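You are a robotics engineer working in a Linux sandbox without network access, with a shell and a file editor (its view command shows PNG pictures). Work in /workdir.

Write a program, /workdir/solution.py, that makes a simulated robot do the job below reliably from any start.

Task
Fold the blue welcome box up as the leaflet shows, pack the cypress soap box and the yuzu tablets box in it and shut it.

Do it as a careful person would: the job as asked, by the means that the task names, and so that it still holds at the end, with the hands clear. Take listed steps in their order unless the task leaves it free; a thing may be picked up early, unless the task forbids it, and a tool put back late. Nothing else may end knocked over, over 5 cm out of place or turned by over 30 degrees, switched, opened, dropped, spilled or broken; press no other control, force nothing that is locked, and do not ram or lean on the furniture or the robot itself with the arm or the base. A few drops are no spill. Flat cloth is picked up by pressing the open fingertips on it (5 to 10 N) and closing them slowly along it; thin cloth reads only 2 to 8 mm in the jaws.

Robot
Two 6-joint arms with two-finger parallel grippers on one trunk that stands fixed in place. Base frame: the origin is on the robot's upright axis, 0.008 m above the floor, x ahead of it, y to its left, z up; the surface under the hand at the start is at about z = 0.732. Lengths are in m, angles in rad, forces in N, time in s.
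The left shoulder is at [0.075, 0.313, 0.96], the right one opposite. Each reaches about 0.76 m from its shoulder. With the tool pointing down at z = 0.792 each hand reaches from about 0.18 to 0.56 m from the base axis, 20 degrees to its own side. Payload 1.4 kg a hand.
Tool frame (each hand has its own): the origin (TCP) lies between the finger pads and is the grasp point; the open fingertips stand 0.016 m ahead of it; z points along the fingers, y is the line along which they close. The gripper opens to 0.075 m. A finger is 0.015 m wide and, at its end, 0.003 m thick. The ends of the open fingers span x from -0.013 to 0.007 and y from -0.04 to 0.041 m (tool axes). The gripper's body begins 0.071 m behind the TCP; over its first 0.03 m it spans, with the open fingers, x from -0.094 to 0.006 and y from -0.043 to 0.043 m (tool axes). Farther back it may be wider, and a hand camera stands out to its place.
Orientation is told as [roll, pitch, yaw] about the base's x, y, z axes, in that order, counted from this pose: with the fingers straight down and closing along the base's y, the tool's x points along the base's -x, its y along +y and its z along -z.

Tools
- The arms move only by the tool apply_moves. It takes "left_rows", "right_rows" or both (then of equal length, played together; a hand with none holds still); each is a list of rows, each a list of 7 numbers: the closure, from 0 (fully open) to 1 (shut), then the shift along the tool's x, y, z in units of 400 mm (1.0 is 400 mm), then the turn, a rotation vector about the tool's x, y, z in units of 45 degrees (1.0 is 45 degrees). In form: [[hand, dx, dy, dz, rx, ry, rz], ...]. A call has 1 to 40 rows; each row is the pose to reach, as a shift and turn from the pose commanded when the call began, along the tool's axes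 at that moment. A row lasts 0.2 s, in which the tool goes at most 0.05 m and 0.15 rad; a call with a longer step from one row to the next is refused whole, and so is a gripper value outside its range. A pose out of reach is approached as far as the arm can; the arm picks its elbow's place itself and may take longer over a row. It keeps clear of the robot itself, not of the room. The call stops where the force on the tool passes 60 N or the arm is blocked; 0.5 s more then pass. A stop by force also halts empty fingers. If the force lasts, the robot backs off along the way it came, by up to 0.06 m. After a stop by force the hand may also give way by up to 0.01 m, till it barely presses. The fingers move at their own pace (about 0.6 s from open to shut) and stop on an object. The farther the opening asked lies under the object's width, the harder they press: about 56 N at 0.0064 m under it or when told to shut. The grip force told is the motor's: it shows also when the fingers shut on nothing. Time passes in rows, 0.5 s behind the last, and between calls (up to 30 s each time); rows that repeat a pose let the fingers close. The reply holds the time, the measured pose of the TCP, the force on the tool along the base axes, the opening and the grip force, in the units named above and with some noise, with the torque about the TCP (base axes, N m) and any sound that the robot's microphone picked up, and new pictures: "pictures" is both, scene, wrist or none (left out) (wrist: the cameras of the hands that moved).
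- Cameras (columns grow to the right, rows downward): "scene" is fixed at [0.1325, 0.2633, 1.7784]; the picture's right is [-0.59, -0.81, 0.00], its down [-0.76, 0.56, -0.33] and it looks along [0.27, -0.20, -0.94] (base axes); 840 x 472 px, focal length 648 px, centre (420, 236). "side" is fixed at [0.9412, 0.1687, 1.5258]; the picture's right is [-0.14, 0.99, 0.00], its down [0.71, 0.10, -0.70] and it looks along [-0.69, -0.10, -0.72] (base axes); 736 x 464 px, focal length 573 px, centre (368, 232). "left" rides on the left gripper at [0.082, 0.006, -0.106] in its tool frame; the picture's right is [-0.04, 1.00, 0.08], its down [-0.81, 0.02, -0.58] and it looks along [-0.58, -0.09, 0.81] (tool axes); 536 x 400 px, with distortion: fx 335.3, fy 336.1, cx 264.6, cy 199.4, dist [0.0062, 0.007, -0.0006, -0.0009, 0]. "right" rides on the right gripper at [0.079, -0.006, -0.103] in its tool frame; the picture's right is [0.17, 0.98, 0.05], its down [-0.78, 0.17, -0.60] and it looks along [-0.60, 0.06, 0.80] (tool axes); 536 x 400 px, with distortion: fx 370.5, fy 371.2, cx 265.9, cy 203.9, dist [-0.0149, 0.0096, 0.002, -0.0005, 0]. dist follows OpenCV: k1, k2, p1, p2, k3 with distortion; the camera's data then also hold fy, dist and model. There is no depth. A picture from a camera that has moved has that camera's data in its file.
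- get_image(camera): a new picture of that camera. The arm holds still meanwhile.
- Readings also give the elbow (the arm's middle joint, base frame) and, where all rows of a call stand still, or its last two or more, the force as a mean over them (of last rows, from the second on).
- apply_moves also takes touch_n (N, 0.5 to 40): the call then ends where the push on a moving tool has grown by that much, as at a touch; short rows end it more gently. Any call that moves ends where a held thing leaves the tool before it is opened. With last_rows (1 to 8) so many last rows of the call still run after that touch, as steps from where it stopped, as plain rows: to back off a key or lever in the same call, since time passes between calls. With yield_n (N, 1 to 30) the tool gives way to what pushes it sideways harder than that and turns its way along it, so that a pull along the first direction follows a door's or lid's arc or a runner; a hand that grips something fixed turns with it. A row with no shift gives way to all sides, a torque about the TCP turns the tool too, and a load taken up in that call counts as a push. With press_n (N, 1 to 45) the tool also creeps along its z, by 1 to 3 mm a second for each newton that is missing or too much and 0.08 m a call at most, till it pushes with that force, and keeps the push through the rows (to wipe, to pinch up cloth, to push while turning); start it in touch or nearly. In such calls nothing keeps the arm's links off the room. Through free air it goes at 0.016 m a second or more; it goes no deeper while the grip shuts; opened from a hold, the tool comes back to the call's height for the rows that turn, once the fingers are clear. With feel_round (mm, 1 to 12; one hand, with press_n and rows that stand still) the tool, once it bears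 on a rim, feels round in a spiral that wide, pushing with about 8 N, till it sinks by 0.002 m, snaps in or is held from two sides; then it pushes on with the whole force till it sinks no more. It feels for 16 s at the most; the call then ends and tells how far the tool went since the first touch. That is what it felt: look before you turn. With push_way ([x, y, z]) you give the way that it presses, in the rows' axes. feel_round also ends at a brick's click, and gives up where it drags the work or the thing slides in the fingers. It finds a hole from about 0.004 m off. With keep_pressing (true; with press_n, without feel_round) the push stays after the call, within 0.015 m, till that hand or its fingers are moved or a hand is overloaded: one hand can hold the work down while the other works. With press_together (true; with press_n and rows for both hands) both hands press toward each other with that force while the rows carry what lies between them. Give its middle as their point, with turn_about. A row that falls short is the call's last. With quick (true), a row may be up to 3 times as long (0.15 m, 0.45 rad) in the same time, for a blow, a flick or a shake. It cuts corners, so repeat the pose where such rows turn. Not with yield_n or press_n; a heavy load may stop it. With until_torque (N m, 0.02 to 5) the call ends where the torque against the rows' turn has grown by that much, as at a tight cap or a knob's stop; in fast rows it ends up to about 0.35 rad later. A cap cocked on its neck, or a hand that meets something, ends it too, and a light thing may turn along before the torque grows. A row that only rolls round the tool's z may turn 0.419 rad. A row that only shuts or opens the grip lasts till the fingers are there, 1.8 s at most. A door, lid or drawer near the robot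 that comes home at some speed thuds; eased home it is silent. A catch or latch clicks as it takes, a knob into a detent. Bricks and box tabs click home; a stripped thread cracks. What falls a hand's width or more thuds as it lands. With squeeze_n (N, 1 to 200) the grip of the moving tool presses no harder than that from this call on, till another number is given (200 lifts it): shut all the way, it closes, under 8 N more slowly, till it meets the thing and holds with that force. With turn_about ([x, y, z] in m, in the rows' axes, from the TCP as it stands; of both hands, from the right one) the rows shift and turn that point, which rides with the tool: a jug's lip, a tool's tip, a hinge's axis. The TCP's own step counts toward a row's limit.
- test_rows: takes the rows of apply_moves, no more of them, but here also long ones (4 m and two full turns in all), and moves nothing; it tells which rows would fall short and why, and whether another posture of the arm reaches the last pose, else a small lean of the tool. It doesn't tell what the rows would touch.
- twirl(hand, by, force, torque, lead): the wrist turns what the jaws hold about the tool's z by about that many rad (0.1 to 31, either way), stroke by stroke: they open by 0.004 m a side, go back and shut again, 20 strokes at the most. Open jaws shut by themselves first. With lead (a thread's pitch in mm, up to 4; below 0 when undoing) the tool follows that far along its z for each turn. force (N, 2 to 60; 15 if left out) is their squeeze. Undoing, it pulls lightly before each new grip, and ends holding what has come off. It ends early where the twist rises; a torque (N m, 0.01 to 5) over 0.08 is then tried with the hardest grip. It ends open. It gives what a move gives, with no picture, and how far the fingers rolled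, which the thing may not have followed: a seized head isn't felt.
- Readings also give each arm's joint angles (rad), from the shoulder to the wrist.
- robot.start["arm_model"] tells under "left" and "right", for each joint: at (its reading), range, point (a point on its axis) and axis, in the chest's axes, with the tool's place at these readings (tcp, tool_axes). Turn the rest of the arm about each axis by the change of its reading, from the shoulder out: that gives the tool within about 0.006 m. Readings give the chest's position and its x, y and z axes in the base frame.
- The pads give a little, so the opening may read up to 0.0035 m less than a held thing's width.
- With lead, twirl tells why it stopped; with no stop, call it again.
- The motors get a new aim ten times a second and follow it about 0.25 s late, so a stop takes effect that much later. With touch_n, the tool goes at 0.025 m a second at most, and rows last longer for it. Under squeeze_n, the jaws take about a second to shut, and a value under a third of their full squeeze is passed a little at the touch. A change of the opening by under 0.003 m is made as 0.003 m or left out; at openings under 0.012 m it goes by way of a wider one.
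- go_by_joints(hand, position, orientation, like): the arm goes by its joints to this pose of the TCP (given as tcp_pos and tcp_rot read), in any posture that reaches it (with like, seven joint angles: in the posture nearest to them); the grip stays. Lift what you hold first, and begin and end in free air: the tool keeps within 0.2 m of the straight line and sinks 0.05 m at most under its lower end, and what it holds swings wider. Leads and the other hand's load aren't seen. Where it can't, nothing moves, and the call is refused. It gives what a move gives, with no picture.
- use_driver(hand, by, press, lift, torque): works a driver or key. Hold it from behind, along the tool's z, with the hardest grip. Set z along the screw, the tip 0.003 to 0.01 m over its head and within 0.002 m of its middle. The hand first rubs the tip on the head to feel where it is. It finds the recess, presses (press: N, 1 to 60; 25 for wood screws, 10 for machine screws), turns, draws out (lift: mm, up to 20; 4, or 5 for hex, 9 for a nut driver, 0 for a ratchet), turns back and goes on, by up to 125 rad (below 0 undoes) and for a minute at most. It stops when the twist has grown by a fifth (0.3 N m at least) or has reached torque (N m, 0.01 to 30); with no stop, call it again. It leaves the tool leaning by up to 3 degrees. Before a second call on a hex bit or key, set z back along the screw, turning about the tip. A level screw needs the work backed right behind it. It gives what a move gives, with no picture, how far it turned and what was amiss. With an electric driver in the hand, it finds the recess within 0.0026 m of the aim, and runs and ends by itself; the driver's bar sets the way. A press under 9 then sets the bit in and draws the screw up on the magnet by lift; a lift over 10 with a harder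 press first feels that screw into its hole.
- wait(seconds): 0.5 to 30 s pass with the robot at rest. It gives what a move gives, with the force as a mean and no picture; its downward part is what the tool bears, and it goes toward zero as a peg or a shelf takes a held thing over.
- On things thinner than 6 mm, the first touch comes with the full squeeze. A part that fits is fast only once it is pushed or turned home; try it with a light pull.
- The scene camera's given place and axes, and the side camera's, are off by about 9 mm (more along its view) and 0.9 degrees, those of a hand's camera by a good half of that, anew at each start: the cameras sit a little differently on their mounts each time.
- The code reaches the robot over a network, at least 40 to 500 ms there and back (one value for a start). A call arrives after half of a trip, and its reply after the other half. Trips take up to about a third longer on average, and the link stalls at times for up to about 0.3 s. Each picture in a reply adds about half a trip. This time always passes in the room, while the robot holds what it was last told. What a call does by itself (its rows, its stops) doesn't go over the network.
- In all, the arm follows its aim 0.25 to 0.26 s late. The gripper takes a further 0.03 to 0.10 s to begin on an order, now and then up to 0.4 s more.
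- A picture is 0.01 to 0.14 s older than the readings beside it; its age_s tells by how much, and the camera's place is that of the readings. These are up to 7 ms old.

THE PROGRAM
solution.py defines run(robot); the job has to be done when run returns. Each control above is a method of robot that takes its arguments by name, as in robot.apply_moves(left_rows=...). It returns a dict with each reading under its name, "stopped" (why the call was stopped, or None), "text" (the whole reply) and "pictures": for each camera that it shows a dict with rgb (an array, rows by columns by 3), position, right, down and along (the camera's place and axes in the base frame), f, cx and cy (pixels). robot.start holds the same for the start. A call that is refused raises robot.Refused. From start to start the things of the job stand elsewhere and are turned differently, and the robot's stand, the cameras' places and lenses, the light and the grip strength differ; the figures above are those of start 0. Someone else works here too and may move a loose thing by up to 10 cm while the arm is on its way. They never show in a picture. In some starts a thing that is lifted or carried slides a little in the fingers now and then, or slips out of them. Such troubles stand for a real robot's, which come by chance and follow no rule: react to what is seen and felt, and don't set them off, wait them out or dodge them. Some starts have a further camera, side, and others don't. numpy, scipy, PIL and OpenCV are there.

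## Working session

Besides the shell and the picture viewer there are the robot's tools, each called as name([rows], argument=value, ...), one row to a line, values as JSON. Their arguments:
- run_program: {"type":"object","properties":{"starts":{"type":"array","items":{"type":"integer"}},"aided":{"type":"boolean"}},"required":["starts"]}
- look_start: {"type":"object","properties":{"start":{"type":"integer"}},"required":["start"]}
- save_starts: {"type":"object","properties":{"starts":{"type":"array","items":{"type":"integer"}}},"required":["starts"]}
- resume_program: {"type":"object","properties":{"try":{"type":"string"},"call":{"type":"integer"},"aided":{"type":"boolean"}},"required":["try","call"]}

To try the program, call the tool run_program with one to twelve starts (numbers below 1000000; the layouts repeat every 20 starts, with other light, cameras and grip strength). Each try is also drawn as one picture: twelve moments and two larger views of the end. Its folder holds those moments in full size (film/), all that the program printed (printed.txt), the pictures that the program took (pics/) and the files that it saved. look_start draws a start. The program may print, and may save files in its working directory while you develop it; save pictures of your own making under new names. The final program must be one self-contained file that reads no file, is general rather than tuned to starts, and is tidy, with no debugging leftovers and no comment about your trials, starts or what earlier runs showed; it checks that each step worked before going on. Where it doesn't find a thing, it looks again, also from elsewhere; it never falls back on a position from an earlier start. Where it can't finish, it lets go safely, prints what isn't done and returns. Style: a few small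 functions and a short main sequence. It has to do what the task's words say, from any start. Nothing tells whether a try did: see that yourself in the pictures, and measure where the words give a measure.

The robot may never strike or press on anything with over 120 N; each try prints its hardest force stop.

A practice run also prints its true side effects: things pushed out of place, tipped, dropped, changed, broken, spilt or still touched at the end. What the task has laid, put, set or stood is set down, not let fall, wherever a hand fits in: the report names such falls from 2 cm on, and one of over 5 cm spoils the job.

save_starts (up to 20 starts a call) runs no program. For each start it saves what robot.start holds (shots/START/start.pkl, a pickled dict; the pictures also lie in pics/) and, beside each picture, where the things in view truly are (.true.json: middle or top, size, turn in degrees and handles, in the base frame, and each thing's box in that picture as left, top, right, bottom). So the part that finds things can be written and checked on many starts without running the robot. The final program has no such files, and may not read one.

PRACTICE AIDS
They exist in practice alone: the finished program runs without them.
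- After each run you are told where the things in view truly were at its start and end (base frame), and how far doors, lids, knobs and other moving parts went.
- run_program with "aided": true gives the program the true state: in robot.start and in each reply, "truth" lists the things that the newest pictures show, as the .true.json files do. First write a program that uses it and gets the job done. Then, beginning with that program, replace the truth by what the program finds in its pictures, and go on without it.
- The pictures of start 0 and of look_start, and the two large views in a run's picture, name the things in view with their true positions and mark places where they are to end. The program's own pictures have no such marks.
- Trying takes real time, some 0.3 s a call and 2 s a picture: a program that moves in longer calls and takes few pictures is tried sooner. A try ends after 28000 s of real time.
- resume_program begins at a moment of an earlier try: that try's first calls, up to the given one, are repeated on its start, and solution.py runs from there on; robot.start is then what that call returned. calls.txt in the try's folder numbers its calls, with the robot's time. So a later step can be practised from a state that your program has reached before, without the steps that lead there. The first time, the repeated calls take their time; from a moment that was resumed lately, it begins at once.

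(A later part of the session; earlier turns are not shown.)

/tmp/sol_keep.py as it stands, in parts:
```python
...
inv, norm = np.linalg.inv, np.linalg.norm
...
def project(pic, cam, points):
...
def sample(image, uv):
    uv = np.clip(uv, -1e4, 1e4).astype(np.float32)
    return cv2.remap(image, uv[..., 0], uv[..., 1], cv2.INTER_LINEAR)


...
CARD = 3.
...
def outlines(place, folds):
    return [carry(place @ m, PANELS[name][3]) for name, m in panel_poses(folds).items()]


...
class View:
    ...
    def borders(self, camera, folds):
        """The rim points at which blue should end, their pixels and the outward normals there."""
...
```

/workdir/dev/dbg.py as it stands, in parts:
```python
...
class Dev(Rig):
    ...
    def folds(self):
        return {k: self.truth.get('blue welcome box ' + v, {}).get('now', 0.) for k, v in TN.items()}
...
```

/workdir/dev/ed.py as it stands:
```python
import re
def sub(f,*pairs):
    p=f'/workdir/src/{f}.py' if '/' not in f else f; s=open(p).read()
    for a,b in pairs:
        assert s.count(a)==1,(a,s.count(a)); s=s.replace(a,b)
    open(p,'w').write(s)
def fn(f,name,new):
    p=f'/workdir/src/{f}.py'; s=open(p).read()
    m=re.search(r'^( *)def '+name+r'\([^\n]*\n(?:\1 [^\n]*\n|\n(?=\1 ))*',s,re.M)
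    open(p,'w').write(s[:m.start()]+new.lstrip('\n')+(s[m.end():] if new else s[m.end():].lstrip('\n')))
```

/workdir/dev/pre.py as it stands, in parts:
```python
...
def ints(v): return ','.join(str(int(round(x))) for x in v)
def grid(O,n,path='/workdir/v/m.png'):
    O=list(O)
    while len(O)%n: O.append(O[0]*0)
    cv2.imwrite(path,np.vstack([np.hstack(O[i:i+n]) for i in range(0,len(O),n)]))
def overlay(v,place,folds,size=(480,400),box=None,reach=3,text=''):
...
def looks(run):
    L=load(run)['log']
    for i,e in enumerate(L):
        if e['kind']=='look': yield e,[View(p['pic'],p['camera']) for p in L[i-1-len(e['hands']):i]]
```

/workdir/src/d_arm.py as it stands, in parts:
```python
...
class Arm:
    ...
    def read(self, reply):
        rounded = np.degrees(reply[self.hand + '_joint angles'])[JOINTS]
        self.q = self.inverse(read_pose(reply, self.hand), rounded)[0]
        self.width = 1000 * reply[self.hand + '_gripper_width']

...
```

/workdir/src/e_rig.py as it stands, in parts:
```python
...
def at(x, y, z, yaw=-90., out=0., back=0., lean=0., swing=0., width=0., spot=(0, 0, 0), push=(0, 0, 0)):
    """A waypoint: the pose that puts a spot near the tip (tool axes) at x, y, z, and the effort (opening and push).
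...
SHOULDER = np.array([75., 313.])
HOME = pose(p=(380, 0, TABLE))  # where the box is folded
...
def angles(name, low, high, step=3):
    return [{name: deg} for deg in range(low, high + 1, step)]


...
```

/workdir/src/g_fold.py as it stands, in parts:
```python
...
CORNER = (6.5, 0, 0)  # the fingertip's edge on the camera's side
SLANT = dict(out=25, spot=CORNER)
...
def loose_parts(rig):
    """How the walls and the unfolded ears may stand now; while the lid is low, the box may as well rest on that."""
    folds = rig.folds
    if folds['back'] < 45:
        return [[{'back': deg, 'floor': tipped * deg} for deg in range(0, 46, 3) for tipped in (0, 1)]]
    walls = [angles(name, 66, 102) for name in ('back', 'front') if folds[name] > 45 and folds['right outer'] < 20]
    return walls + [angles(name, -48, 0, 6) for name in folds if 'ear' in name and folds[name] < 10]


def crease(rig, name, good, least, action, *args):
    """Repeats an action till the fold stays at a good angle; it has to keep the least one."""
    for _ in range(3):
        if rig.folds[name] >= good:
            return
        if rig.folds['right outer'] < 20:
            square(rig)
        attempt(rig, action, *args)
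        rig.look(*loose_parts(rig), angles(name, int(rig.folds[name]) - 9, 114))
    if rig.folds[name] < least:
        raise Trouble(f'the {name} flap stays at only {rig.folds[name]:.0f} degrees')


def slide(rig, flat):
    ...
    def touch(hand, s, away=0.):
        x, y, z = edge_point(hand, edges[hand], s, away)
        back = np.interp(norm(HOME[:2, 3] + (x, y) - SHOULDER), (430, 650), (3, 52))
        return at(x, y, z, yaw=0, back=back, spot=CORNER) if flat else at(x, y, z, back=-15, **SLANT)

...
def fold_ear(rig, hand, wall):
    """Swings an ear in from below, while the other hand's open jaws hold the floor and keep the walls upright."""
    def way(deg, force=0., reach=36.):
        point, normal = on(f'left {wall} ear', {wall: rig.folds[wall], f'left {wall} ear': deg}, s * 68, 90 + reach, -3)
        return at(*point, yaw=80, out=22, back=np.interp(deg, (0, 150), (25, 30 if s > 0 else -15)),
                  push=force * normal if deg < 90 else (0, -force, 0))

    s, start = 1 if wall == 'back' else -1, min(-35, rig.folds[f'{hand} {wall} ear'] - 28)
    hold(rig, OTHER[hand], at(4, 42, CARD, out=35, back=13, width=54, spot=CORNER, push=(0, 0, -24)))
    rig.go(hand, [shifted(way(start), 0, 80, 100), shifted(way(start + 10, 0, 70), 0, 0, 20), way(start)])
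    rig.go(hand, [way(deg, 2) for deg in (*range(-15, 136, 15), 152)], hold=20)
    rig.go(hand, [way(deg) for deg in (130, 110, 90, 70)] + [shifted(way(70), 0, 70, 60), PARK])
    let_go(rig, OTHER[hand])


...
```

View /workdir/v/m.png

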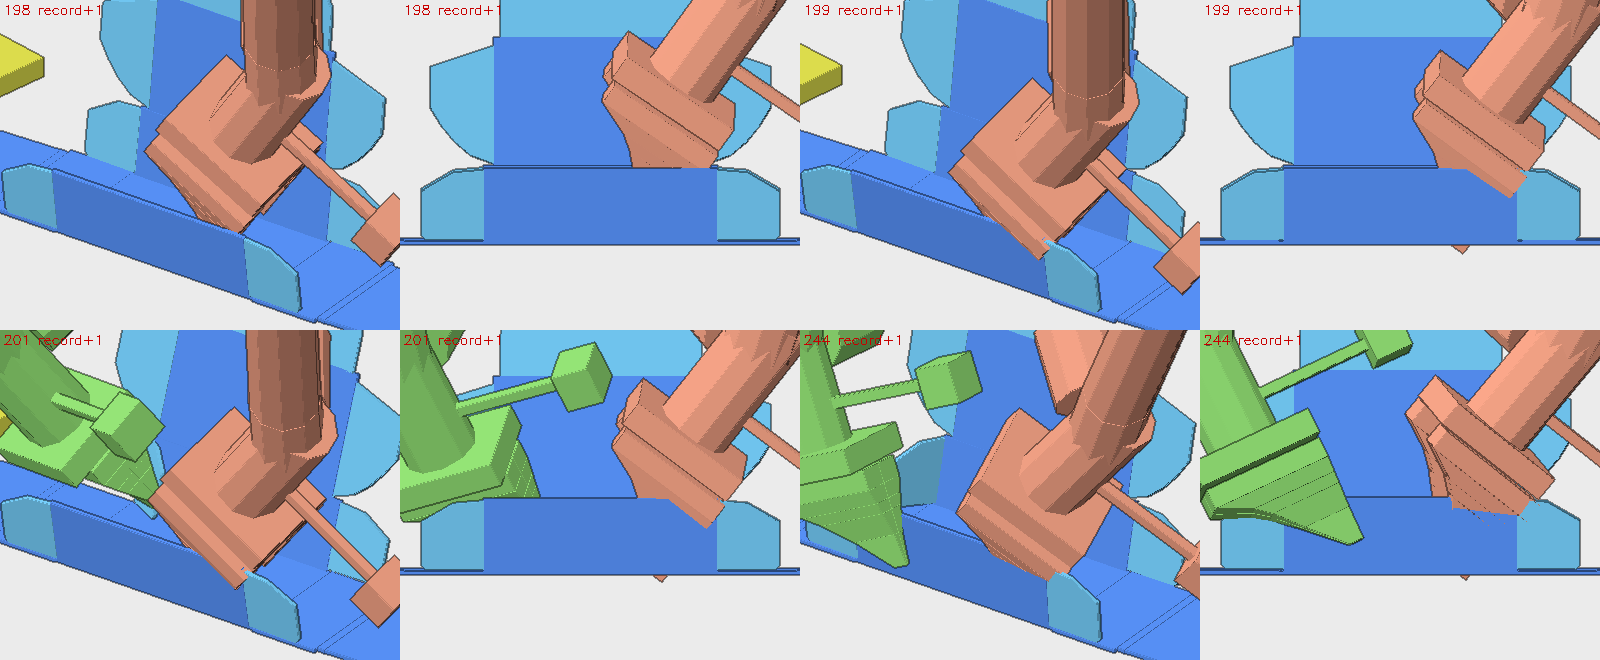

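```bash
cd /workdir && python3 - <<'EOF'
exec(open('dev/ed.py').read())
sub('g_fold',("at(4, 42, CARD, out=35, back=13, width=54, spot=CORNER, push=(0, 0, -24))","at(4, 42, 9, out=35, back=13, width=54, spot=CORNER, push=(0, 0, -34))"),
("back = np.interp(norm(HOME[:2, 3] + (x, y) - SHOULDER), (430, 650), (3, 52))","back = np.interp(norm(HOME[:2, 3] + (x, y) - SHOULDER), (349, 650), (-15, 52))"),
("at(x, y, z, yaw=0, back=back, spot=CORNER) if flat else at(x, y, z, back=-15, **SLANT)","at(x, y, z, yaw=0, back=max(3, back), spot=CORNER) if flat else at(x, y, z, back=back, **SLANT)"))
EOF
cat src/c_see.py; cat dev/lk.py dev/tl.py
```

```text
# ---------------------------------------------------------------- seeing

CELL = 2.
MAP = np.stack(np.meshgrid(np.arange(-100, 900, CELL), np.arange(-700, 700, CELL), 0., indexing='ij'), -1)[:, :, 0]


def cells(points):
    """Where points lie in MAP, as OpenCV's columns and rows."""
    return np.round((points - MAP[0, 0])[:, 1::-1] / CELL).astype(np.int32)


class View:
    """A picture and the pose of its camera."""

    def __init__(self, pic, camera):
        self.pic, self.camera = pic, camera
        rgb = pic['rgb'].astype(np.float32)
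        soft = cv2.GaussianBlur(rgb, (0, 0), .7)
        self.tint = rgb[..., 2] - rgb[..., 0]
        cold = (soft[..., 2] - soft[..., 0]) / (soft.sum(2) + 30)
        self.blue = np.clip(cold / np.clip(.7 * np.median(np.r_[cold[cold > .04], .17]), .06, .12), -1, 1)

    def borders(self, camera, folds):
        """The rim points at which blue should end, their pixels and the outward normals there."""
        which = np.arange(len(RIM))
        points, ahead = rim_points(folds, which), rim_points(folds, which, 1.)
        rays = points - camera[:3, 3]
        aside = np.cross(rays, ahead - points)
        aside *= (.5 / self.pic['f'] * norm(rays, axis=1) / (norm(aside, axis=1) + 1e-9))[:, None]
        inner, outer = meets_blue(folds, camera[:3, 3], np.r_[rays - aside, rays + aside]).reshape(2, -1)
        uv, on, off = project(self.pic, camera, [points, ahead, points + aside * (1. * inner - outer)[:, None]])
        normals = (on - uv)[:, ::-1] * (1, -1)
        normals *= (np.sign(((off - uv) * normals).sum(1)) / (norm(normals, axis=1) + 1e-9))[:, None]
        keep = (inner != outer) & (uv > 6).all(1) & (uv < np.subtract(self.blue.shape[::-1], 7)).all(1)
        return which[keep], uv[keep], normals[keep]

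    def edges(self, camera, folds, reach):
        """Like borders, but with the pixels at which blue does end, looked for within reach."""
        which, uv, normals = self.borders(camera, folds)
        if not len(which):
            return which, uv, normals
        steps = np.arange(-reach - 2.5, reach + 2.6, .5)
        lines, along = uv[:, None] + steps[:, None] * normals[:, None], normals[:, None, ::-1] * (1, -1)
        tint, blue = (sum(sample(m, lines + k * along) for k in (-1, 0, 1)) / 3 for m in (self.tint, self.blue))
        drop = tint[:, 2:-6] - tint[:, 6:-2]
        ends = (blue[:, :-8] > .6) & (np.minimum(blue[:, 6:-2], blue[:, 8:]) < .2)
        i, k = np.arange(len(uv)), np.argmax((drop * ends)[:, 1:-1], 1) + 1
        a, b, c = drop[i, k - 1], drop[i, k], drop[i, k + 1]
        offset = steps[k + 4] + .25 * (a - c) / np.minimum(a - 2 * b + c, -1e-3)
        seen = uv + offset[:, None] * normals
        across, aside = (np.abs(seen @ d.T - (uv * d).sum(1)) for d in (normals, along[:, 0]))
        rivals = (normals @ normals.T > .8) & (aside < 5) & (across < np.abs(offset)[:, None] - 1)
        found = ends[i, k] & (b >= np.maximum(a, c)) & (b > 8) & ~rivals.any(1)
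        return which[found], seen[found], normals[found]

    def support(self, place, folds):
        """How well the picture bears out the box's borders."""
        _, uv, normals = self.borders(inv(place) @ self.camera, folds)
        if not len(uv):
            return 0.
        inner, *outer = np.maximum(sample(self.blue, np.array([uv + k * normals for k in (-1.8, .8, 1.6)])), 0)
        return np.sum(inner * (1 - 1.7 * np.minimum(*outer)) - .3)

    def from_above(self, image, height):
        """An image of this view, laid out on MAP at that height."""
        return sample(image, project(self.pic, self.camera, MAP + (0, 0, height)))


def fit_edges(views, model, sigma, reaches):
    """Fits x so that model(x), each view's camera in the box frame and the folds, explains the edges seen.

    Gives x, its information matrix and the number of rim points that agree."""
    x = np.zeros(len(sigma))
    for reach in reaches:
        cameras, folds = model(x)
        found = [view.edges(camera, folds, reach) for view, camera in zip(views, cameras)]

        def misses(y):
            cameras, folds = model(y)
            return np.concatenate([((project(view.pic, camera, rim_points(folds, which)) - uv) * normals).sum(1)
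                                   for view, camera, (which, uv, normals) in zip(views, cameras, found)])

        x, information = solve(misses, sigma, reach / 4, x)
    return x, information, np.sum(np.abs(misses(x)) < .8)


def search_box(view, place, folds, reach, turns):
    """The place near this one at which the box's silhouette covers the blue in the picture best, and how well."""
    half = int(300 / CELL)
    (column, row), = cells(place[None, :3, 3])
    size = 2 * (half + int(reach / CELL)) + 1
    blue = cv2.getRectSubPix(view.from_above(view.blue, place[2, 3]), (size, size), (float(column), float(row)))
    eye, found = view.camera[:3, 3] - place[:3, 3], []
    for deg in turns:
        turned, shape = pose(rz(deg) @ place[:3, :3]), np.zeros((2 * half + 1,) * 2, np.float32)
        for p in outlines(turned, folds):
            shadow = eye + (p - eye) * eye[2] / (eye[2] - p[:, 2:])
            cv2.fillConvexPoly(shape, np.round(shadow[:, 1::-1] / CELL + half).astype(np.int32), 1)
        pattern = 2 * shape - cv2.dilate(shape, np.ones((17, 17)))
        _, score, _, at_cell = cv2.minMaxLoc(cv2.matchTemplate(blue, pattern, cv2.TM_CCORR))
        shift = CELL * (np.array(at_cell[::-1]) - int(reach / CELL))
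        found.append((pose(p=place[:3, 3] + (*shift, 0)) @ turned, score / np.abs(pattern).sum()))
    return max(found, key=lambda f: f[1])


def aim_camera(view, place, spread):
    """The camera's pose, within spread of the given one, at which the flat blank covers the blue in the picture best."""
    inside = np.zeros(MAP.shape[:2], np.uint8)
    for p in outlines(place, {}):
        cv2.fillConvexPoly(inside, cells(p), 1)
    signs = (2. * inside - cv2.dilate(inside, np.ones((21, 21))))[::4, ::4]
    points, signs = MAP[::4, ::4][signs != 0] + (0, 0, place[2, 3] + CARD), signs[signs != 0]
    camera = view.camera
    for limit in (spread, spread / 2.5, spread / 6):
        tilts = np.linspace(-limit, limit, 9)
        camera = max((camera @ nudge((0, 0, 3 * z, a, b, c)) for a, b, c, z in product(tilts, tilts, *[tilts[1::3]] * 2)),
                     key=lambda m: sample(view.blue, project(view.pic, m, points[None]))[0] @ signs)
    return camera


def fit_camera(view, place, spreads):
    """The camera's pose over the flat blank and its information matrix, or None; its aim may be off by these spreads."""
    def fit(camera):
        x, information, count = fit_edges([view], lambda y: ([camera @ nudge(y)], {}), [15] * 3 + [3] * 3, (14, 9, 5, 3, 2))
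        return count, camera @ nudge(x), information

    count, camera, information = max((fit(inv(place) @ aim_camera(view, place, s)) for s in spreads), key=lambda f: f[0])
    return (camera, information) if count > max(60, .25 * len(view.borders(camera, {})[0])) else None


def fit_box(views, place, folds):
    """The box's place and folds from a close guess at them, and the number of rim points that agree."""
    def state(y):
        return place @ pose(rz(y[2]), (*y[:2], 0)), {name: deg + d for (name, deg), d in zip(folds.items(), y[3:])}

    def model(y):
        moved, bent = state(y)
        return [inv(moved) @ view.camera for view in views], bent

    x, _, count = fit_edges(views, model, [10, 10, 5] + [2] * len(folds), (8, 4, 2, 2))
    return *state(x), count


def track_box(views, place, folds, choices):
    """The box's place and folds now, from what they were; each of the choices lists what some folds may have become."""
    def refine(place, folds):
        for _ in range(2):
            for choice in choices:
                folds = max(({**folds, **change} for change in choice),
                            key=lambda f: sum(view.support(place, f) for view in views))
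            place, folds, count = fit_box(views, place, folds)
        return place, folds, count

    guesses = [place, search_box(views[0], place, folds, 130, range(-40, 41, 2))[0]]
    if np.less(gap(*guesses), (5, 2.5)).all():
        guesses.pop()
    return max((refine(guess, folds) for guess in guesses), key=lambda fit: fit[2])
# lk.py RUN n,n [t|e]: overlays of the looks ending at these calls (truth or estimate)
exec(open('/workdir/dev/pre.py').read())
O=[]
for e,V in looks(sys.argv[1]):
    if e['n'] in eval(sys.argv[2]+','):
        f=e['tfolds'] if sys.argv[3:]!=['e'] else e['folds']
        O+=[overlay(v,e['place'],f,(440,330),text=str(e['n'])) for v in V]
grid(O,3)
# tl.py RUN..: re-run the tracker on logged looks, print those that are off
exec(open('/workdir/dev/pre.py').read())
from multiprocessing import Pool
def one(run):
    o=[]; E=[]; t=time.time()
    for e,V in looks(run):
        if e['tbox'] is None: continue
        names={k for c in e['choices'] for d in c for k in d}; T=e['tfolds']
        f0={k:v if k in names or abs(v-T[k])<15 else T[k] for k,v in e['before'][1].items()}
        p,f,n=track_box(V,e['before'][0],f0,e['choices']); d=xyw(inv(e['tbox'])@p); E.append([*abs(d),n])
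        bad=[f'{short(k)}{T[k]:.0f}{v-T[k]:+.0f}' for k,v in f.items() if abs(v-T[k])>(15 if k.endswith(('top','inner')) else 4 if k in names else 8)]
        if bad or abs(d).max()>2.5: o.append(f"{e['n']}:e{ints(d)} {' '.join(bad)}")
    return f"{run} n={len(E)} mean {np.mean(E,0)} min {np.min(E,0)[3]} {(time.time()-t)/len(E):.1f}s "+' | '.join(o) if E else run
R=sorted(os.path.basename(d) for a in sys.argv[1:] for d in glob.glob(f'/workdir/runs/{a}*'))
with Pool(2) as p: print('\n'.join(p.map(one,R)))
```

```bash
cd /workdir && python3 - <<'EOF'
exec(open('/workdir/dev/pre.py').read())
O=[]
for run,n in (('066_start39',225),('066_start20',219),('066_start36',182)):
    for e,V in looks(run):
        if e['n']==n:
            for v in V: O.append(overlay(v,e['place'],e['folds'],size=(500,380),text=f'{run} {n}'))
grid(O,3)
EOF
```

```text
(no output)
```

View /workdir/v/m.png

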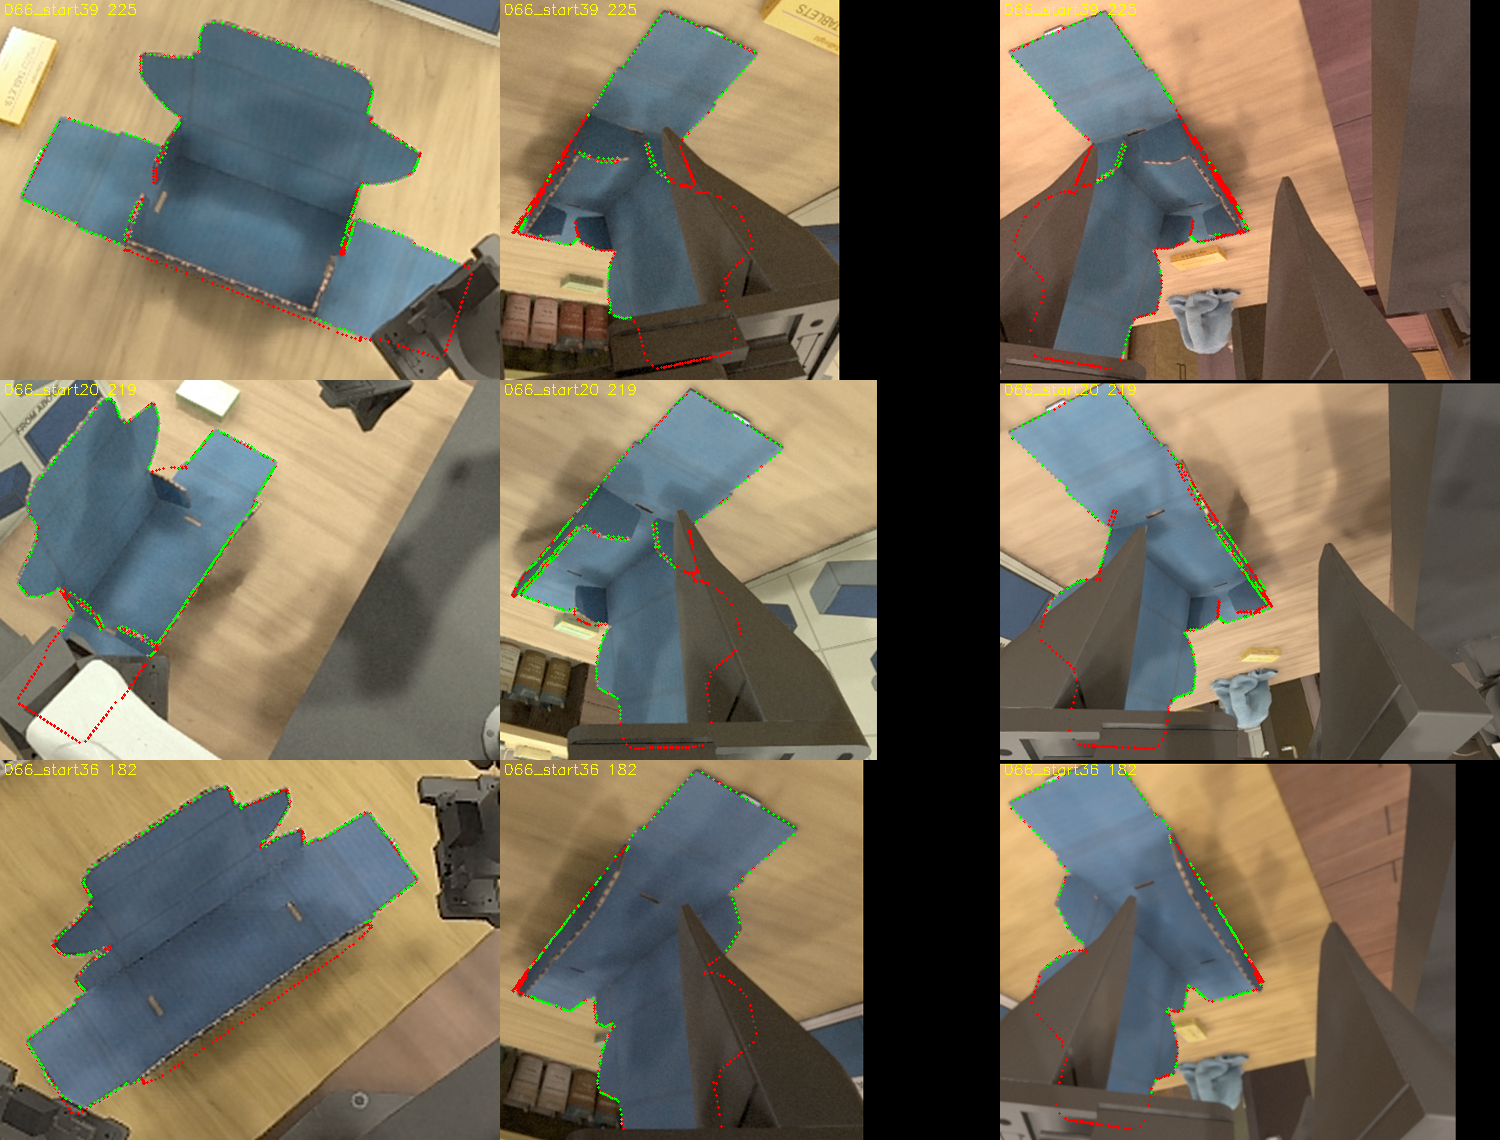

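```bash
cd /workdir && nproc && python3 - <<'EOF'
exec(open('dev/ed.py').read())
sub('c_see',(""".06, .12), -1, 1)
""",""".06, .12), -1, 1)
        bright = soft[..., 0] > .55 * np.percentile(soft[..., 0], 85)
        self.bare = cv2.erode(np.uint8(bright & (self.blue < -.3)), np.ones((5, 5)))
"""))
fn('c_see','support','''
    def support(self, place, folds):
        """How well the picture bears out the box's borders, less the bare table that shows where card should be."""
        _, uv, normals = self.borders(inv(place) @ self.camera, folds)
        if not len(uv):
            return 0.
        inner, *outer = np.maximum(sample(self.blue, np.array([uv + k * normals for k in (-1.8, .8, 1.6)])), 0)
        shape = np.zeros_like(self.bare)
        for p in outlines(place, folds):
            cv2.fillConvexPoly(shape, np.round(project(self.pic, self.camera, p)).astype(np.int32), 1)
        pixel = norm((self.camera - place)[:3, 3]) / self.pic['f']
        return np.sum(inner * (1 - 1.7 * np.minimum(*outer)) - .3) - np.count_nonzero(shape & self.bare) * pixel ** 2 / 15
''')
EOF
time timeout 570 python3 dev/tl.py 066_start39 066_start20 066_start36 066_start32 061_start10 066_start22
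```

```text
2
061_start10 n=32 mean [  1.2   0.6   0.3 649. ] min 241.0 4.0s 269:e0,0,0 lo65-34 | 287:e1,-2,0 lfe89-10 | 294:e2,0,0 lfe89-9 | 308:e-1,0,0 rbe89-8 | 317:e1,-1,0 lfe89-9 lbe89-9 | 332:e2,0,1 lfe89-9 rbe89-8 | 341:e2,1,0 lfe89-9 rbe89-9 | 349:e3,0,0 lfe89-9 rbe89-9 | 362:e2,0,1 lfe89-9 lbe89-8 rbe89-9 | 369:e2,0,1 lfe89-9 lbe89-8 rbe89-8 | 382:e1,1,0 rbe89-10 | 388:e1,2,1 lfe89-8 rbe89-10 | 401:e1,-1,0 lfe89-8 lbe89-9 rbe89-10 | 408:e2,0,0 lfe89-9 lbe89-9 rbe89-9 | 436:e1,-1,0 lfe89-9 rbe90-9
066_start20 n=32 mean [  0.4   0.6   0.3 638.7] min 222.0 3.9s 219:e0,-1,-1 rfe-7+4 | 229:e0,0,-1 rfe-7+4
066_start22 n=34 mean [  0.5   0.5   0.6 592.9] min 199.0 3.5s 143:e-3,-1,0  | 282:e-1,-2,1 lo0+14 lt23-23 | 308:e0,0,1 lo49-28 | 333:e0,1,0 rbe89-8 | 421:e0,1,1 rbe89-9 | 434:e0,0,1 rbe89-8 | 440:e0,1,0 rbe89-8 | 467:e1,0,0 rbe90-8
066_start32 n=32 mean [  0.7   0.8   0.3 628.7] min 207.0 3.8s 447:e1,1,0 tuck88-5
066_start36 n=34 mean [  0.6   0.7   0.2 640.4] min 189.0 3.6s 182:e-1,1,0 front84-15 | 288:e1,1,0 rbe89-10 | 295:e1,1,0 rbe89-9 | 301:e1,0,1 rbe89-9 | 309:e-1,2,0 rbe89-9 | 327:e0,1,0 rbe89-8 | 334:e0,1,0 rbe89-8 | 401:e0,0,0 rbe89-9 | 407:e0,3,0 rbe89-10 | 420:e0,0,0 rbe89-11 rw92+5 | 426:e0,1,0 rbe89-11 | 454:e1,0,0 lid92-4 rbe90-14
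066_start39 n=14 mean [  0.4   0.9   0.2 728.9] min 484.0 5.5s 235:e0,1,0 front78-10 rfe94-96
real	6m8.590s
user	11m11.243s
sys	0m2.603s
```

```bash
cd /workdir && python3 - <<'EOF'
exec(open('/workdir/dev/pre.py').read())
O=[]; keep=[]
for run,n in (('066_start39',235),('066_start36',182)):
    for e,V in looks(run):
        if e['n']==n:
            T=dict(e['tfolds']); print(run,e['before'][1]['front'],[list(c[0]) for c in e['choices']])
            for v in V:
                print(ints([v.support(e['place'],{**T,'front':d}) for d in range(63,97,3)]), '| ear', ints([v.support(e['place'],{**T,'right front ear':d}) for d in (-2,45,88,94,100)]),'est',int(v.support(e['place'],e['folds'])))
                im=v.pic['rgb'][...,::-1].copy(); im[v.bare>0]=im[v.bare>0]*.5+(0,100,0); im[v.blue>.5]=im[v.blue>.5]*.5+(120,0,0); O.append(cv2.resize(im if im.shape[1]<600 else im[120:420,220:620],(480,360)))
grid(O,3)
EOF
```

```text
066_start39 70.92644962979249 [['back'], ['front'], ['right front ear'], ['right front ear']]
103,105,107,106,85,94,133,86,55,46,43,42 | ear 70,61,96,94,84 est 106
-50,-50,1,-55,-31,-17,-18,-71,-101,-107,-106,-114 | ear -25,-21,-19,-17,-15 est -5
-7,34,9,-7,31,49,30,-25,-52,-54,-57,-57 | ear 5,14,42,50,48 est 66
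066_start36 22.91230895930696 [['back'], ['left front ear'], ['left back ear'], ['right front ear'], ['right back ear'], ['front']]
135,138,149,155,157,151,163,157,174,122,67,48 | ear 145,120,120,116,111 est 148
18,25,56,14,-50,-70,-23,77,27,-39,-66,-59 | ear 80,90,83,80,79 est 55
-11,-4,29,2,-81,-86,-28,53,0,-55,-70,-67 | ear 56,20,31,31,31 est 61
```

View /workdir/v/m.png

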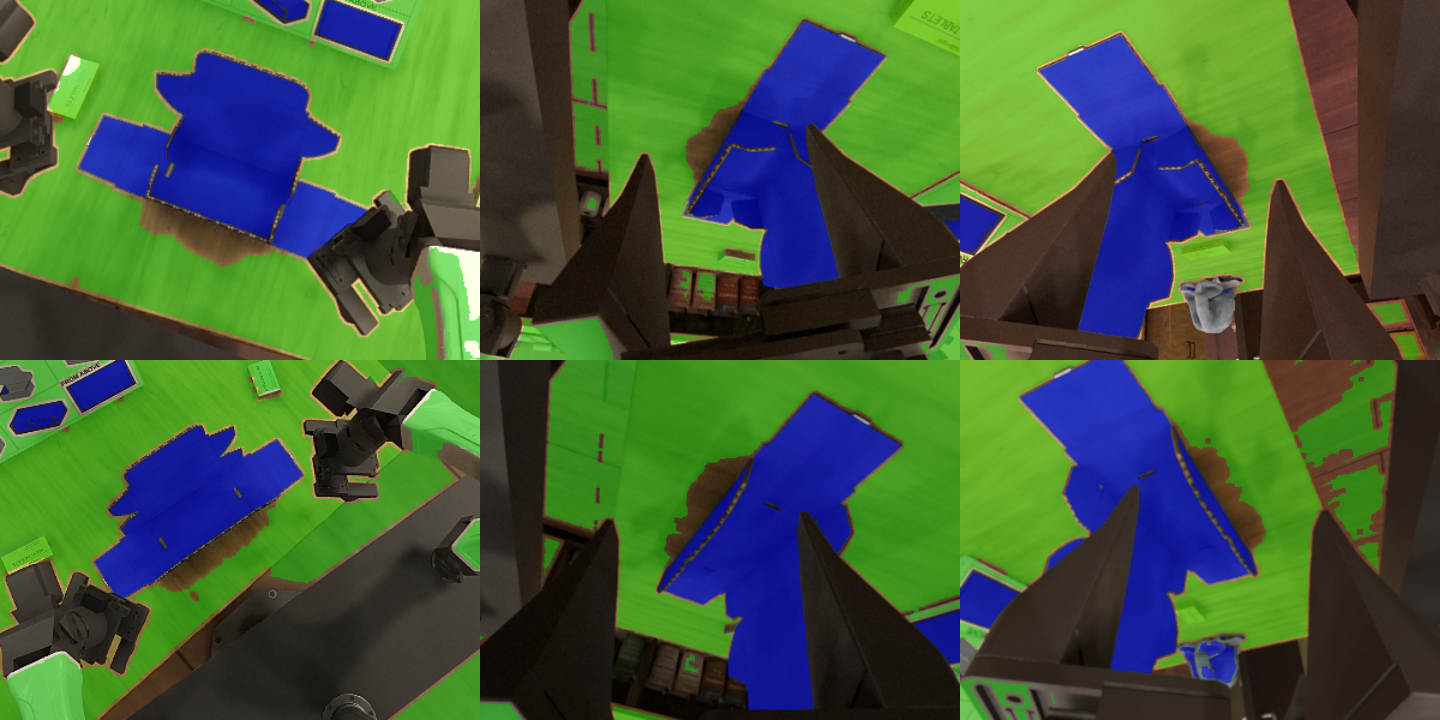

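```bash
cd /workdir && python3 - <<'EOF'
exec(open('dev/ed.py').read())
sub('c_see',("""        bright = soft[..., 0] > .55 * np.percentile(soft[..., 0], 85)
        self.bare = cv2.erode(np.uint8(bright & (self.blue < -.3)), np.ones((5, 5)))
""","""        warm = soft[..., 0] - soft[..., 2]
        self.bare = cv2.erode(np.uint8(warm > max(8, .45 * np.percentile(warm, 80))), np.ones((5, 5)))
"""))
sub('g_fold',("angles(name, 66, 102)","angles(name, 66, 102, 2)"),("angles(name, int(rig.folds[name]) - 9, 114))","angles(name, int(rig.folds[name]) - 9, 108, 2))"))
EOF
python3 - <<'EOF'
exec(open('/workdir/dev/pre.py').read())
O=[]
for run in sorted(glob.glob('/workdir/runs/066_*'))+sorted(glob.glob('/workdir/runs/062_*')):
    e,V=list(looks(os.path.basename(run)))[7]
    for v in V:
        im=v.pic['rgb'][...,::-1].copy(); im[v.bare>0]=im[v.bare>0]*.5+(0,100,0); O.append(cv2.resize(im if im.shape[1]<600 else im[120:420,220:620],(200,150),interpolation=cv2.INTER_AREA))
grid(O,9)
EOF
(python3 dev/tl.py 066 062 061 > /tmp/tl.txt 2>&1 &) ; cat src/i_shut.py src/z_main.py src/f_items.py
```

```text
# ---------------------------------------------------------------- shutting

TRAY = {'back': 89}


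def riding(panel, folds, way):
    """A waypoint whose pose is given over the flat blank, carried along with a panel."""
    return panel_poses({**TRAY, **folds})[panel] @ way[0], way[1]


def fold_wing(rig, hand):
    """Sweeps a wing round with one finger and pinches it toward the lid, which the other finger backs."""
    def way(deg, force=0.):
        point, normal = on('left wing', {**TRAY, 'left wing': deg}, 163, np.interp(deg, (60, 130), (125, 120)), -2.5)
        width = np.interp(deg, (90, 135), (60, 55.5 - point[0]))
        return at(*point, out=60, width=width, spot=(-5, -width / 2, 0), push=force * normal)

    grip_front(rig, OTHER[hand])
    rig.go(hand, [shifted(way(-25), -30, 90, 30), shifted(way(-25), 0, 40, 15), way(-25)])
    for arc in ((0, 15, 30, 45), (60, 75, 90), (105, 120, 135)):
        rig.go(hand, [way(deg, np.interp(deg, (45, 105, 120, 135), (5, 3, 3, 2))) for deg in arc])
    rig.go(hand, [way(150, 1), way(165)], hold=20)
    rig.go(hand, [way(deg) for deg in (145, 130, 115, 100, 80)])
    rig.go(hand, [shifted(way(80), 0, 60, 20), PARK])
    free_front(rig, OTHER[hand])


def fold_tuck(rig, hand):
    """Takes the tuck flap by its faces and turns it over."""
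    def way(deg, lid=0., reach=22., width=0.):
        return riding('tuck', {'tuck': deg, 'lid': lid}, at(209 + reach, 30, 0, out=20, back=-90, width=width))

    now = rig.folds['tuck'], rig.folds['lid']
    rig.go(hand, [shifted(way(*now, 40, 50), 0, 120, 10), way(*now, 40, 50), way(*now, 22, 50)])
    rig.go(hand, way(*now, 22, 16), hold=2)
    rig.go(hand, way(*now), hold=3, squeeze_n=30)
    rig.go(hand, [way(deg, -deg / 7.5) for deg in np.linspace(now[0] + 10, 95, 8)], hold=20)
    rig.go(hand, [way(deg, (58 - deg) / 2.9) for deg in np.linspace(95, 58, 4)], hold=1)
    rig.go(hand, [way(58, 0, 22, 30)] * 3 + [way(58, 0, 70, 30), way(20, 0, 70, 30)], squeeze_n=200)


def ridge_way(lid, tuck, slack=0., down=0., ahead=0., reach=36.):
    """The open jaws astride the fold between the lid and the tuck flap, with a fingertip on each."""
    near = on('tuck', {'tuck': tuck}, 209 + reach, 25, -CARD / 2)[0] - (0, 0, CARD / 2)
    tilt = np.interp(lid, (0, 25), (np.interp(tuck, (60, 110), (-5, 5)), 30))
    width = (near[2] + CARD / 2) / cos(tilt) + slack
    return riding('lid', {'lid': lid},
                  at(*near, out=20, back=-89 - tilt, width=width, spot=(6.5, -width / 2, 0), push=(ahead, 0, -down)))


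def follow(rig, hand, ways, drag):
    """Goes through waypoints, pushing along the way the harder the more the hand trails; gives that push."""
    for last, way in zip(ways, ways[1:]):
        along = (way[0] - last[0])[:3, 3] / gap(way[0], last[0])[0]
        rig.go(hand, pushing(way, *way[1][1:] + drag * along))
        drag = np.clip(drag + .2 * rig.trail(hand) @ along, 0, 9)
    return drag


def lid_way(deg, width, tilt, force=0.):
    point, normal = on('lid', {**TRAY, 'lid': deg}, 175.5, 25, -2)
    return at(*point, out=20, back=tilt, width=width, spot=(6.5, width / 2, 0), push=force * normal)


def close_lid(rig, hand):
    """Brings the lid down with the tuck flap bent in, so that it passes behind the front wall."""
    def ridge(*degs):
        return [ridge_way(deg, np.interp(deg, (28, 48), (105, 123)), down=np.interp(deg, (0, 28, 60), (5, 4, 2.5)))
                for deg in degs]

    grip_front(rig, OTHER[hand], at(-53, 48, 44, out=50))
    if rig.folds['tuck'] < 40:
        fold_tuck(rig, hand)
    else:
        rig.go(hand, shifted(ridge_way(0, 30, 35), 0, 120, 30))
    rig.go(hand, ridge_way(0, 30, 35, reach=40))
    rig.go(hand, [ridge_way(0, deg, 12, 5, 1) for deg in (60, 75, 90)] + ridge(4))
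    drag = follow(rig, hand, ridge(4, 12, 20, 28), .5)
    free_front(rig, OTHER[hand])
    follow(rig, hand, ridge(28, 38, 48, 56, 63, 68), drag / 2)
    rig.go(hand, [lid_way(71, 46, 18, 3), lid_way(74, 65, 5, 3)])
    rig.go(hand, [lid_way(82, 65, 0, 4), lid_way(90, 65, 0, 5)])
    rig.go(hand, lid_way(90, 65, 0, 12), hold=30)
    rig.go(hand, [shifted(lid_way(90, 65, 0), 0, 0, z) for z in (0, 15)], step=4)
    rig.go(hand, shifted(lid_way(90, 65, 0), 0, 0, 100))


def shut(rig):
    for hand in HANDS:
        crease(rig, hand + ' wing', 86, 78, fold_wing, hand)
    attempt(rig, close_lid, 'right')
    rig.look([{'lid': lid, 'tuck': tuck} for lid in range(0, 94, 3) for tuck in (0, 40, 55, 70, min(105, 178 - lid))])
    if rig.folds['lid'] < 86:
        raise Trouble(f"the lid stands open by {90 - rig.folds['lid']:.0f} degrees")


# ---------------------------------------------------------------- the job

STEPS = [('finding the box', calibrate), ('making room', make_room), ('raising the front and back walls', raise_walls),
         ('folding the ears in', fold_ears), ('rolling the side walls', roll_sides), ('packing', pack),
         ('shutting the lid', shut)]


def run(robot):
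    rig = Rig(robot)
    for n, (_, step) in enumerate(STEPS):
        try:
            step(rig)
        except (Trouble, robot.Refused) as trouble:
            print(f"Stopped, since {trouble}. Not done: {', '.join(name for name, _ in STEPS[n:])}.")
            with suppress(Trouble, robot.Refused):
                rig.retreat()
            return
    print('The box is folded, packed and shut.')


# ---------------------------------------------------------------- finding the small boxes

LENGTHS, WIDTHS, HEIGHT = range(68, 101, 4), range(44, 57, 4), 17.
Item = namedtuple('Item', 'score place size')


def surfaces(view):
    """A picture's colours on a log scale, how much each pixel looks like wood, and how much like a pale carton."""
    rgb = view.pic['rgb'].astype(np.float32)
    light = rgb.sum(2) + 30
    wood = np.clip((-view.tint / light - .06) / .04, 0, 1)
    pale = np.clip(5 * light / np.average(light, weights=wood + 1e-6) - 2, 0, 1) * (view.blue < .6)
    return np.log(rgb + 30), wood, pale.astype(np.float32)


def edge_maps(image):
    """How clearly an edge runs across the rows, and across the columns, at each cell of an image."""
    down, right = (norm(cv2.Sobel(cv2.blur(image, size), cv2.CV_32F, *order), axis=2) / 8
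                   for size, order in (((3, 1), (0, 1)), ((1, 3), (1, 0))))
    return [np.maximum(a - 2 * b - .01, 0) / (a + .02) for a, b in ((down, right), (right, down))]


def item_scores(view, maps, frame, grid):
    """For each point of a grid, how well a small box along the frame's x fits there, and its best length and width."""
    (colours, wood, pale), camera = maps, inv(frame) @ view.camera
    high, low = (project(view.pic, camera, grid + (0, 0, z)) for z in (HEIGHT, 0))
    inner, outer = (cv2.boxFilter(sample(wood, low), -1, size, normalize=False) for size in ((39, 59), (53, 73)))
    score, sizes = (outer - inner) / (53 * 73 - 39 * 59) * cv2.blur(sample(pale, high), (19, 31)), []
    edges, toward = [edge_maps(sample(colours, uv)) for uv in (high, low)], camera[:3, 3] - grid
    for axis, spans, side in ((0, LENGTHS, WIDTHS[0]), (1, WIDTHS, LENGTHS[0])):
        top, foot = (uniform_filter1d(m[axis], int(side / CELL) + 1, 1 - axis) for m in edges)
        ahead, behind = (top + .4 * foot * (s * toward[..., axis] > .15 * toward[..., 2]) for s in (1, -1))
        pairs = np.array([np.roll(ahead, -k, axis) * np.roll(behind, k, axis) for k in np.int32(np.divide(spans, 2 * CELL))])
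        score *= np.sqrt(np.abs(pairs.max(0)))
        sizes.append(np.take(spans, pairs.argmax(0)))
    return score, np.stack(sizes, -1)


def apart(items):
    """The items, the clearest first, without those that overlap a clearer one."""
    kept = []
    for item in sorted(items, key=lambda i: -i.score):
        if all(gap(item.place, other.place)[0] > 55 for other in kept):
            kept.append(item)
    return kept


def find_items(view, centre, reach):
    """What looks like a small box on the table within reach of a point."""
    steps, maps, found = np.arange(-reach - 70, reach + 70, CELL), surfaces(view), []
    grid = np.stack(np.meshgrid(steps, steps, 0., indexing='ij'), -1)[:, :, 0]
    for deg in range(0, 180, 4):
        frame = pose(rz(deg), (*centre[:2], TABLE))
        score, sizes = item_scores(view, maps, frame, grid)
        peaks = (score > .12) & (score == cv2.dilate(score, np.ones((25, 25)))) & (norm(grid, axis=2) < reach)
        found += [Item(s, frame @ pose(p=p), size) for s, p, size in zip(score[peaks], grid[peaks], sizes[peaks])]
    return apart(found)


def spot_items(rig, count):
    """That many small boxes outside of the big one, as the scene camera and the hands' cameras see them together."""
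    for way in (AWAY, at(-80, 380, 230, yaw=0, width=OPEN), at(-100, 260, 230, yaw=-30, width=OPEN)):
        rig.park(way)
        scene, seen = rig.view('scene'), []
        for hand in HANDS:
            seen += [item for view in (scene, rig.view(hand)) for item in find_items(view, (450, 280 * SIDE[hand]), 350)
                     if item.place[1, 3] * SIDE[hand] > 0 and gap(item.place, rig.place)[0] > 80]
        items = apart(item._replace(score=sum(i.score for i in seen if gap(i.place, item.place)[0] < 15)) for item in seen)
        if len(items) >= count and items[count - 1].score > .4:
            return items[:count]
    raise Trouble('a small box is not to be seen')
```

View /workdir/v/m.png

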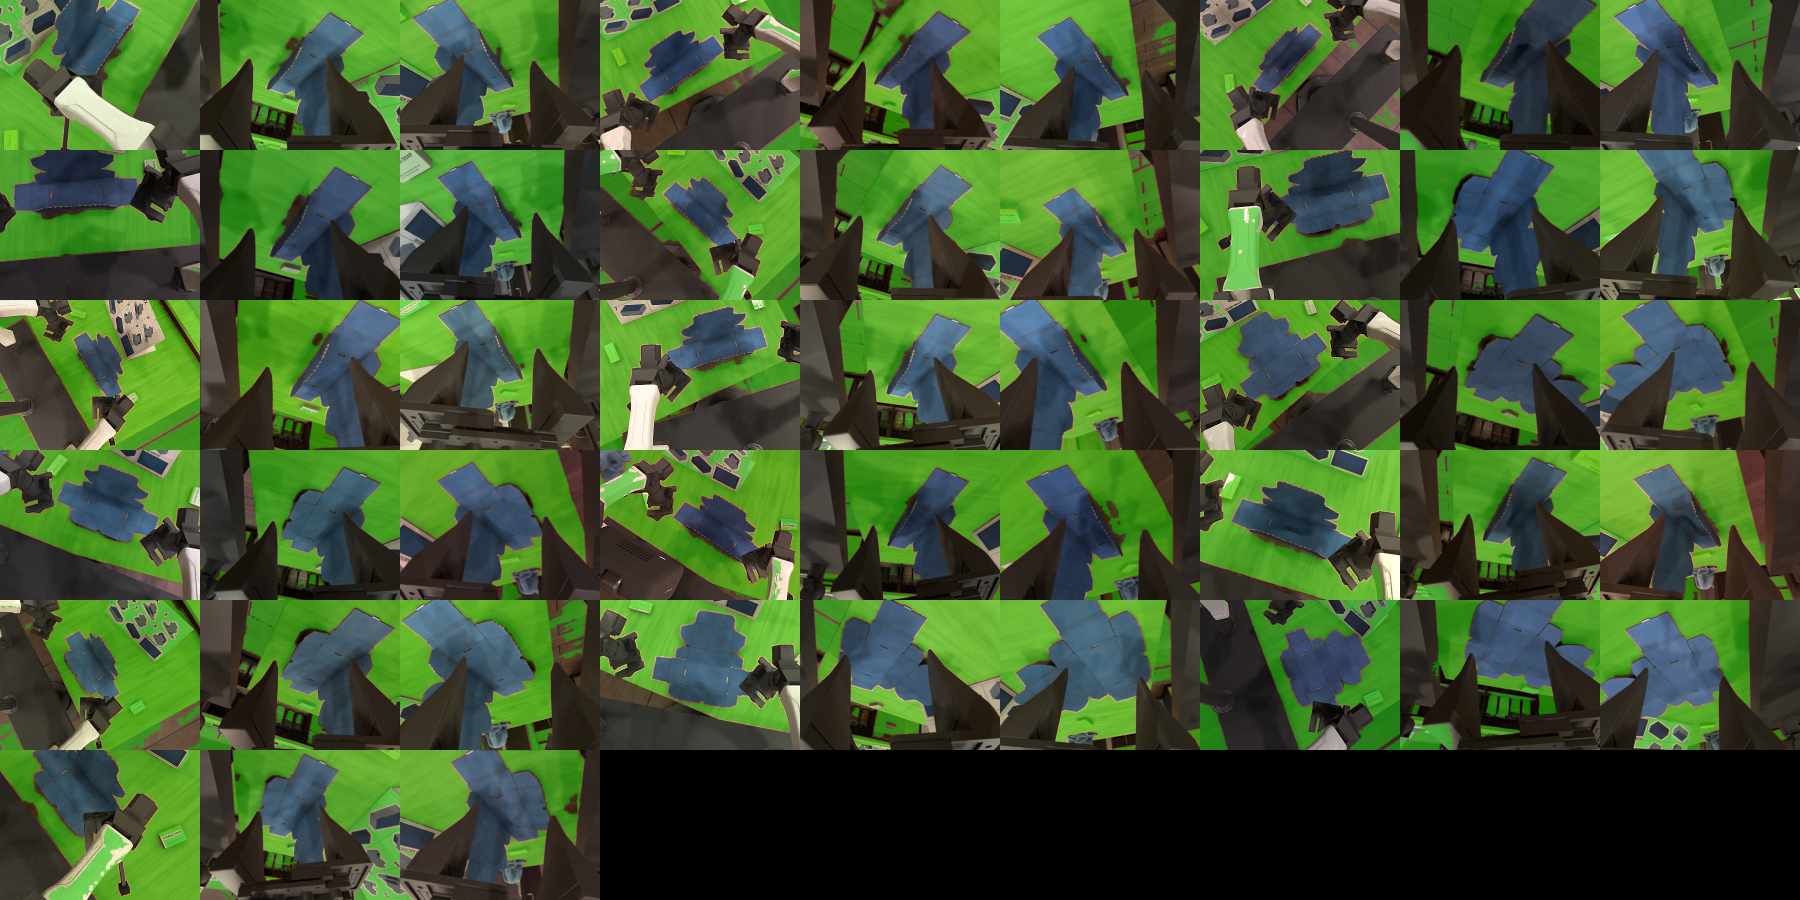

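```bash
cd /workdir && awk '$2>=120 && $2<=165' runs/066_start36/trace.txt | grep -v "park\|let_go" | cut -c3-140; for s in 20 21 22 23 29 31 32 35 37 38 39; do grep -E "fold_back\+9" runs/066_start$s/trace.txt | cut -c3-100; done; echo; awk '$2>=217 && $2<=227' runs/066_start22/trace.txt | cut -c3-140
```

```text
122   look 381,-13,1 e-2,1,0 floor14-0 front13-0 back14-1
122 pry right -38 45
123 pry+7 floor=4|| r -76,45,12 e-1,0,1
124 pry+8 floor=0 back=14|| r -81,50,-5 e-5,5,-6
125 pry+9 |box -3,-1,-1| r -81,50,-5 e-7,5,-6 w68
126 pry+10 front=51|| r -65,43,10 e1,-2,-12 w53
127 pry+11 front=23|| r -85,48,14 e-11,3,-2
128 pry+12 floor=13|box 5,-1,0| r -75,44,109 e0,-1,-1
132   look 384,-13,1 e-2,0,0 front23+0 back14-1
132 fold_back left
133 hold+3 floor=1|| r 1,166,19 e1,1,1
134 hold+4 || r -7,170,-1 e-7,5,-8
135 fold_back+9 || l 207,97,22 e1,-1,2
136 fold_back+10 || l -58,101,75 e-6,3,-6
137 fold_back+10 || l -58,101,75 e-6,3,-6
138 fold_back+11 back=16|| l -102,227,174 e3,2,-1
143   look 385,-10,1 e-1,1,0 floor0-0 back16-0
143 fold_back left
144 hold+3 || r 0,164,21 e0,-1,3
145 hold+4 || r -8,169,-1 e-8,4,-8
146 fold_back+9 || l 207,98,24 e1,0,4
147 fold_back+10 || l -57,100,77 e-5,2,-4
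148 fold_back+10 || l -57,100,77 e-5,2,-4
149 fold_back+11 || l -103,226,175 e2,1,0
154   look 385,-9,1 e-1,1,0 back15-0
154 fold_back left
155 hold+3 || r 0,165,20 e0,0,2
156 hold+4 || r -7,169,-1 e-7,4,-8
157 fold_back+9 || l 204,99,21 e-2,1,1
158 fold_back+10 lid=9 lbe=-3 lw=8 rbe=-3|| l -45,97,83 e7,-1,2
159 fold_back+10 || l -45,97,83 e7,-1,2
160 fold_back+11 back=77 lid=1 rbe=-1|| l -103,225,175 e2,0,0
165   look 386,-8,1 e-1,1,0 back77-1
165 fold_front left
134 fold_back+9 || l 205,97,22 e-1,-1,2
130 fold_back+9 |box 1,4,-1| l 204,100,21 e-2,2,1
146 fold_back+9 || l 209,95,22 e3,-3,2
145 fold_back+9 || l 204,96,21 e-2,-2,1
119 fold_back+9 || l 204,98,22 e-2,0,2
168 fold_back+9 lid=-0|| l 206,98,22 e0,0,2
142 fold_back+9 || l 205,97,22 e-1,-1,2
155 fold_back+9 || l 205,97,21 e-1,-1,1
141 fold_back+9 |box 3,3,0| l 207,97,22 e1,-1,2
122 fold_back+9 || l 205,98,21 e-1,0,1
144 fold_back+9 || l 204,97,23 e-2,-1,3

217   look 384,5,3 e0,0,1 front77+0 back78-0 rfe-12+0 rbe84+1
217 fold_ear right front
218 hold+3 || l 4,39,16 e1,3,-2
219 hold+4 lfe=74|| l -3,45,4 e-6,8,-2
220 fold_ear+9 || r -80,117,13 e0,1,1
221 fold_ear+10 rfe=151|| r -33,58,25 e3,-1,3
222 fold_ear+11 rfe=87|| r -104,225,174 e1,0,-1
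223 let_go+1 lfe=69|| l 2,89,115 e-1,2,-2
224 park+2 || l -105,226,174 e0,1,-1 r -104,226,175 e1,1,0
227   look 385,4,3 e0,0,1 front77+1 back78-1 lfe69+19 rfe87+2
227 roll_side right
```

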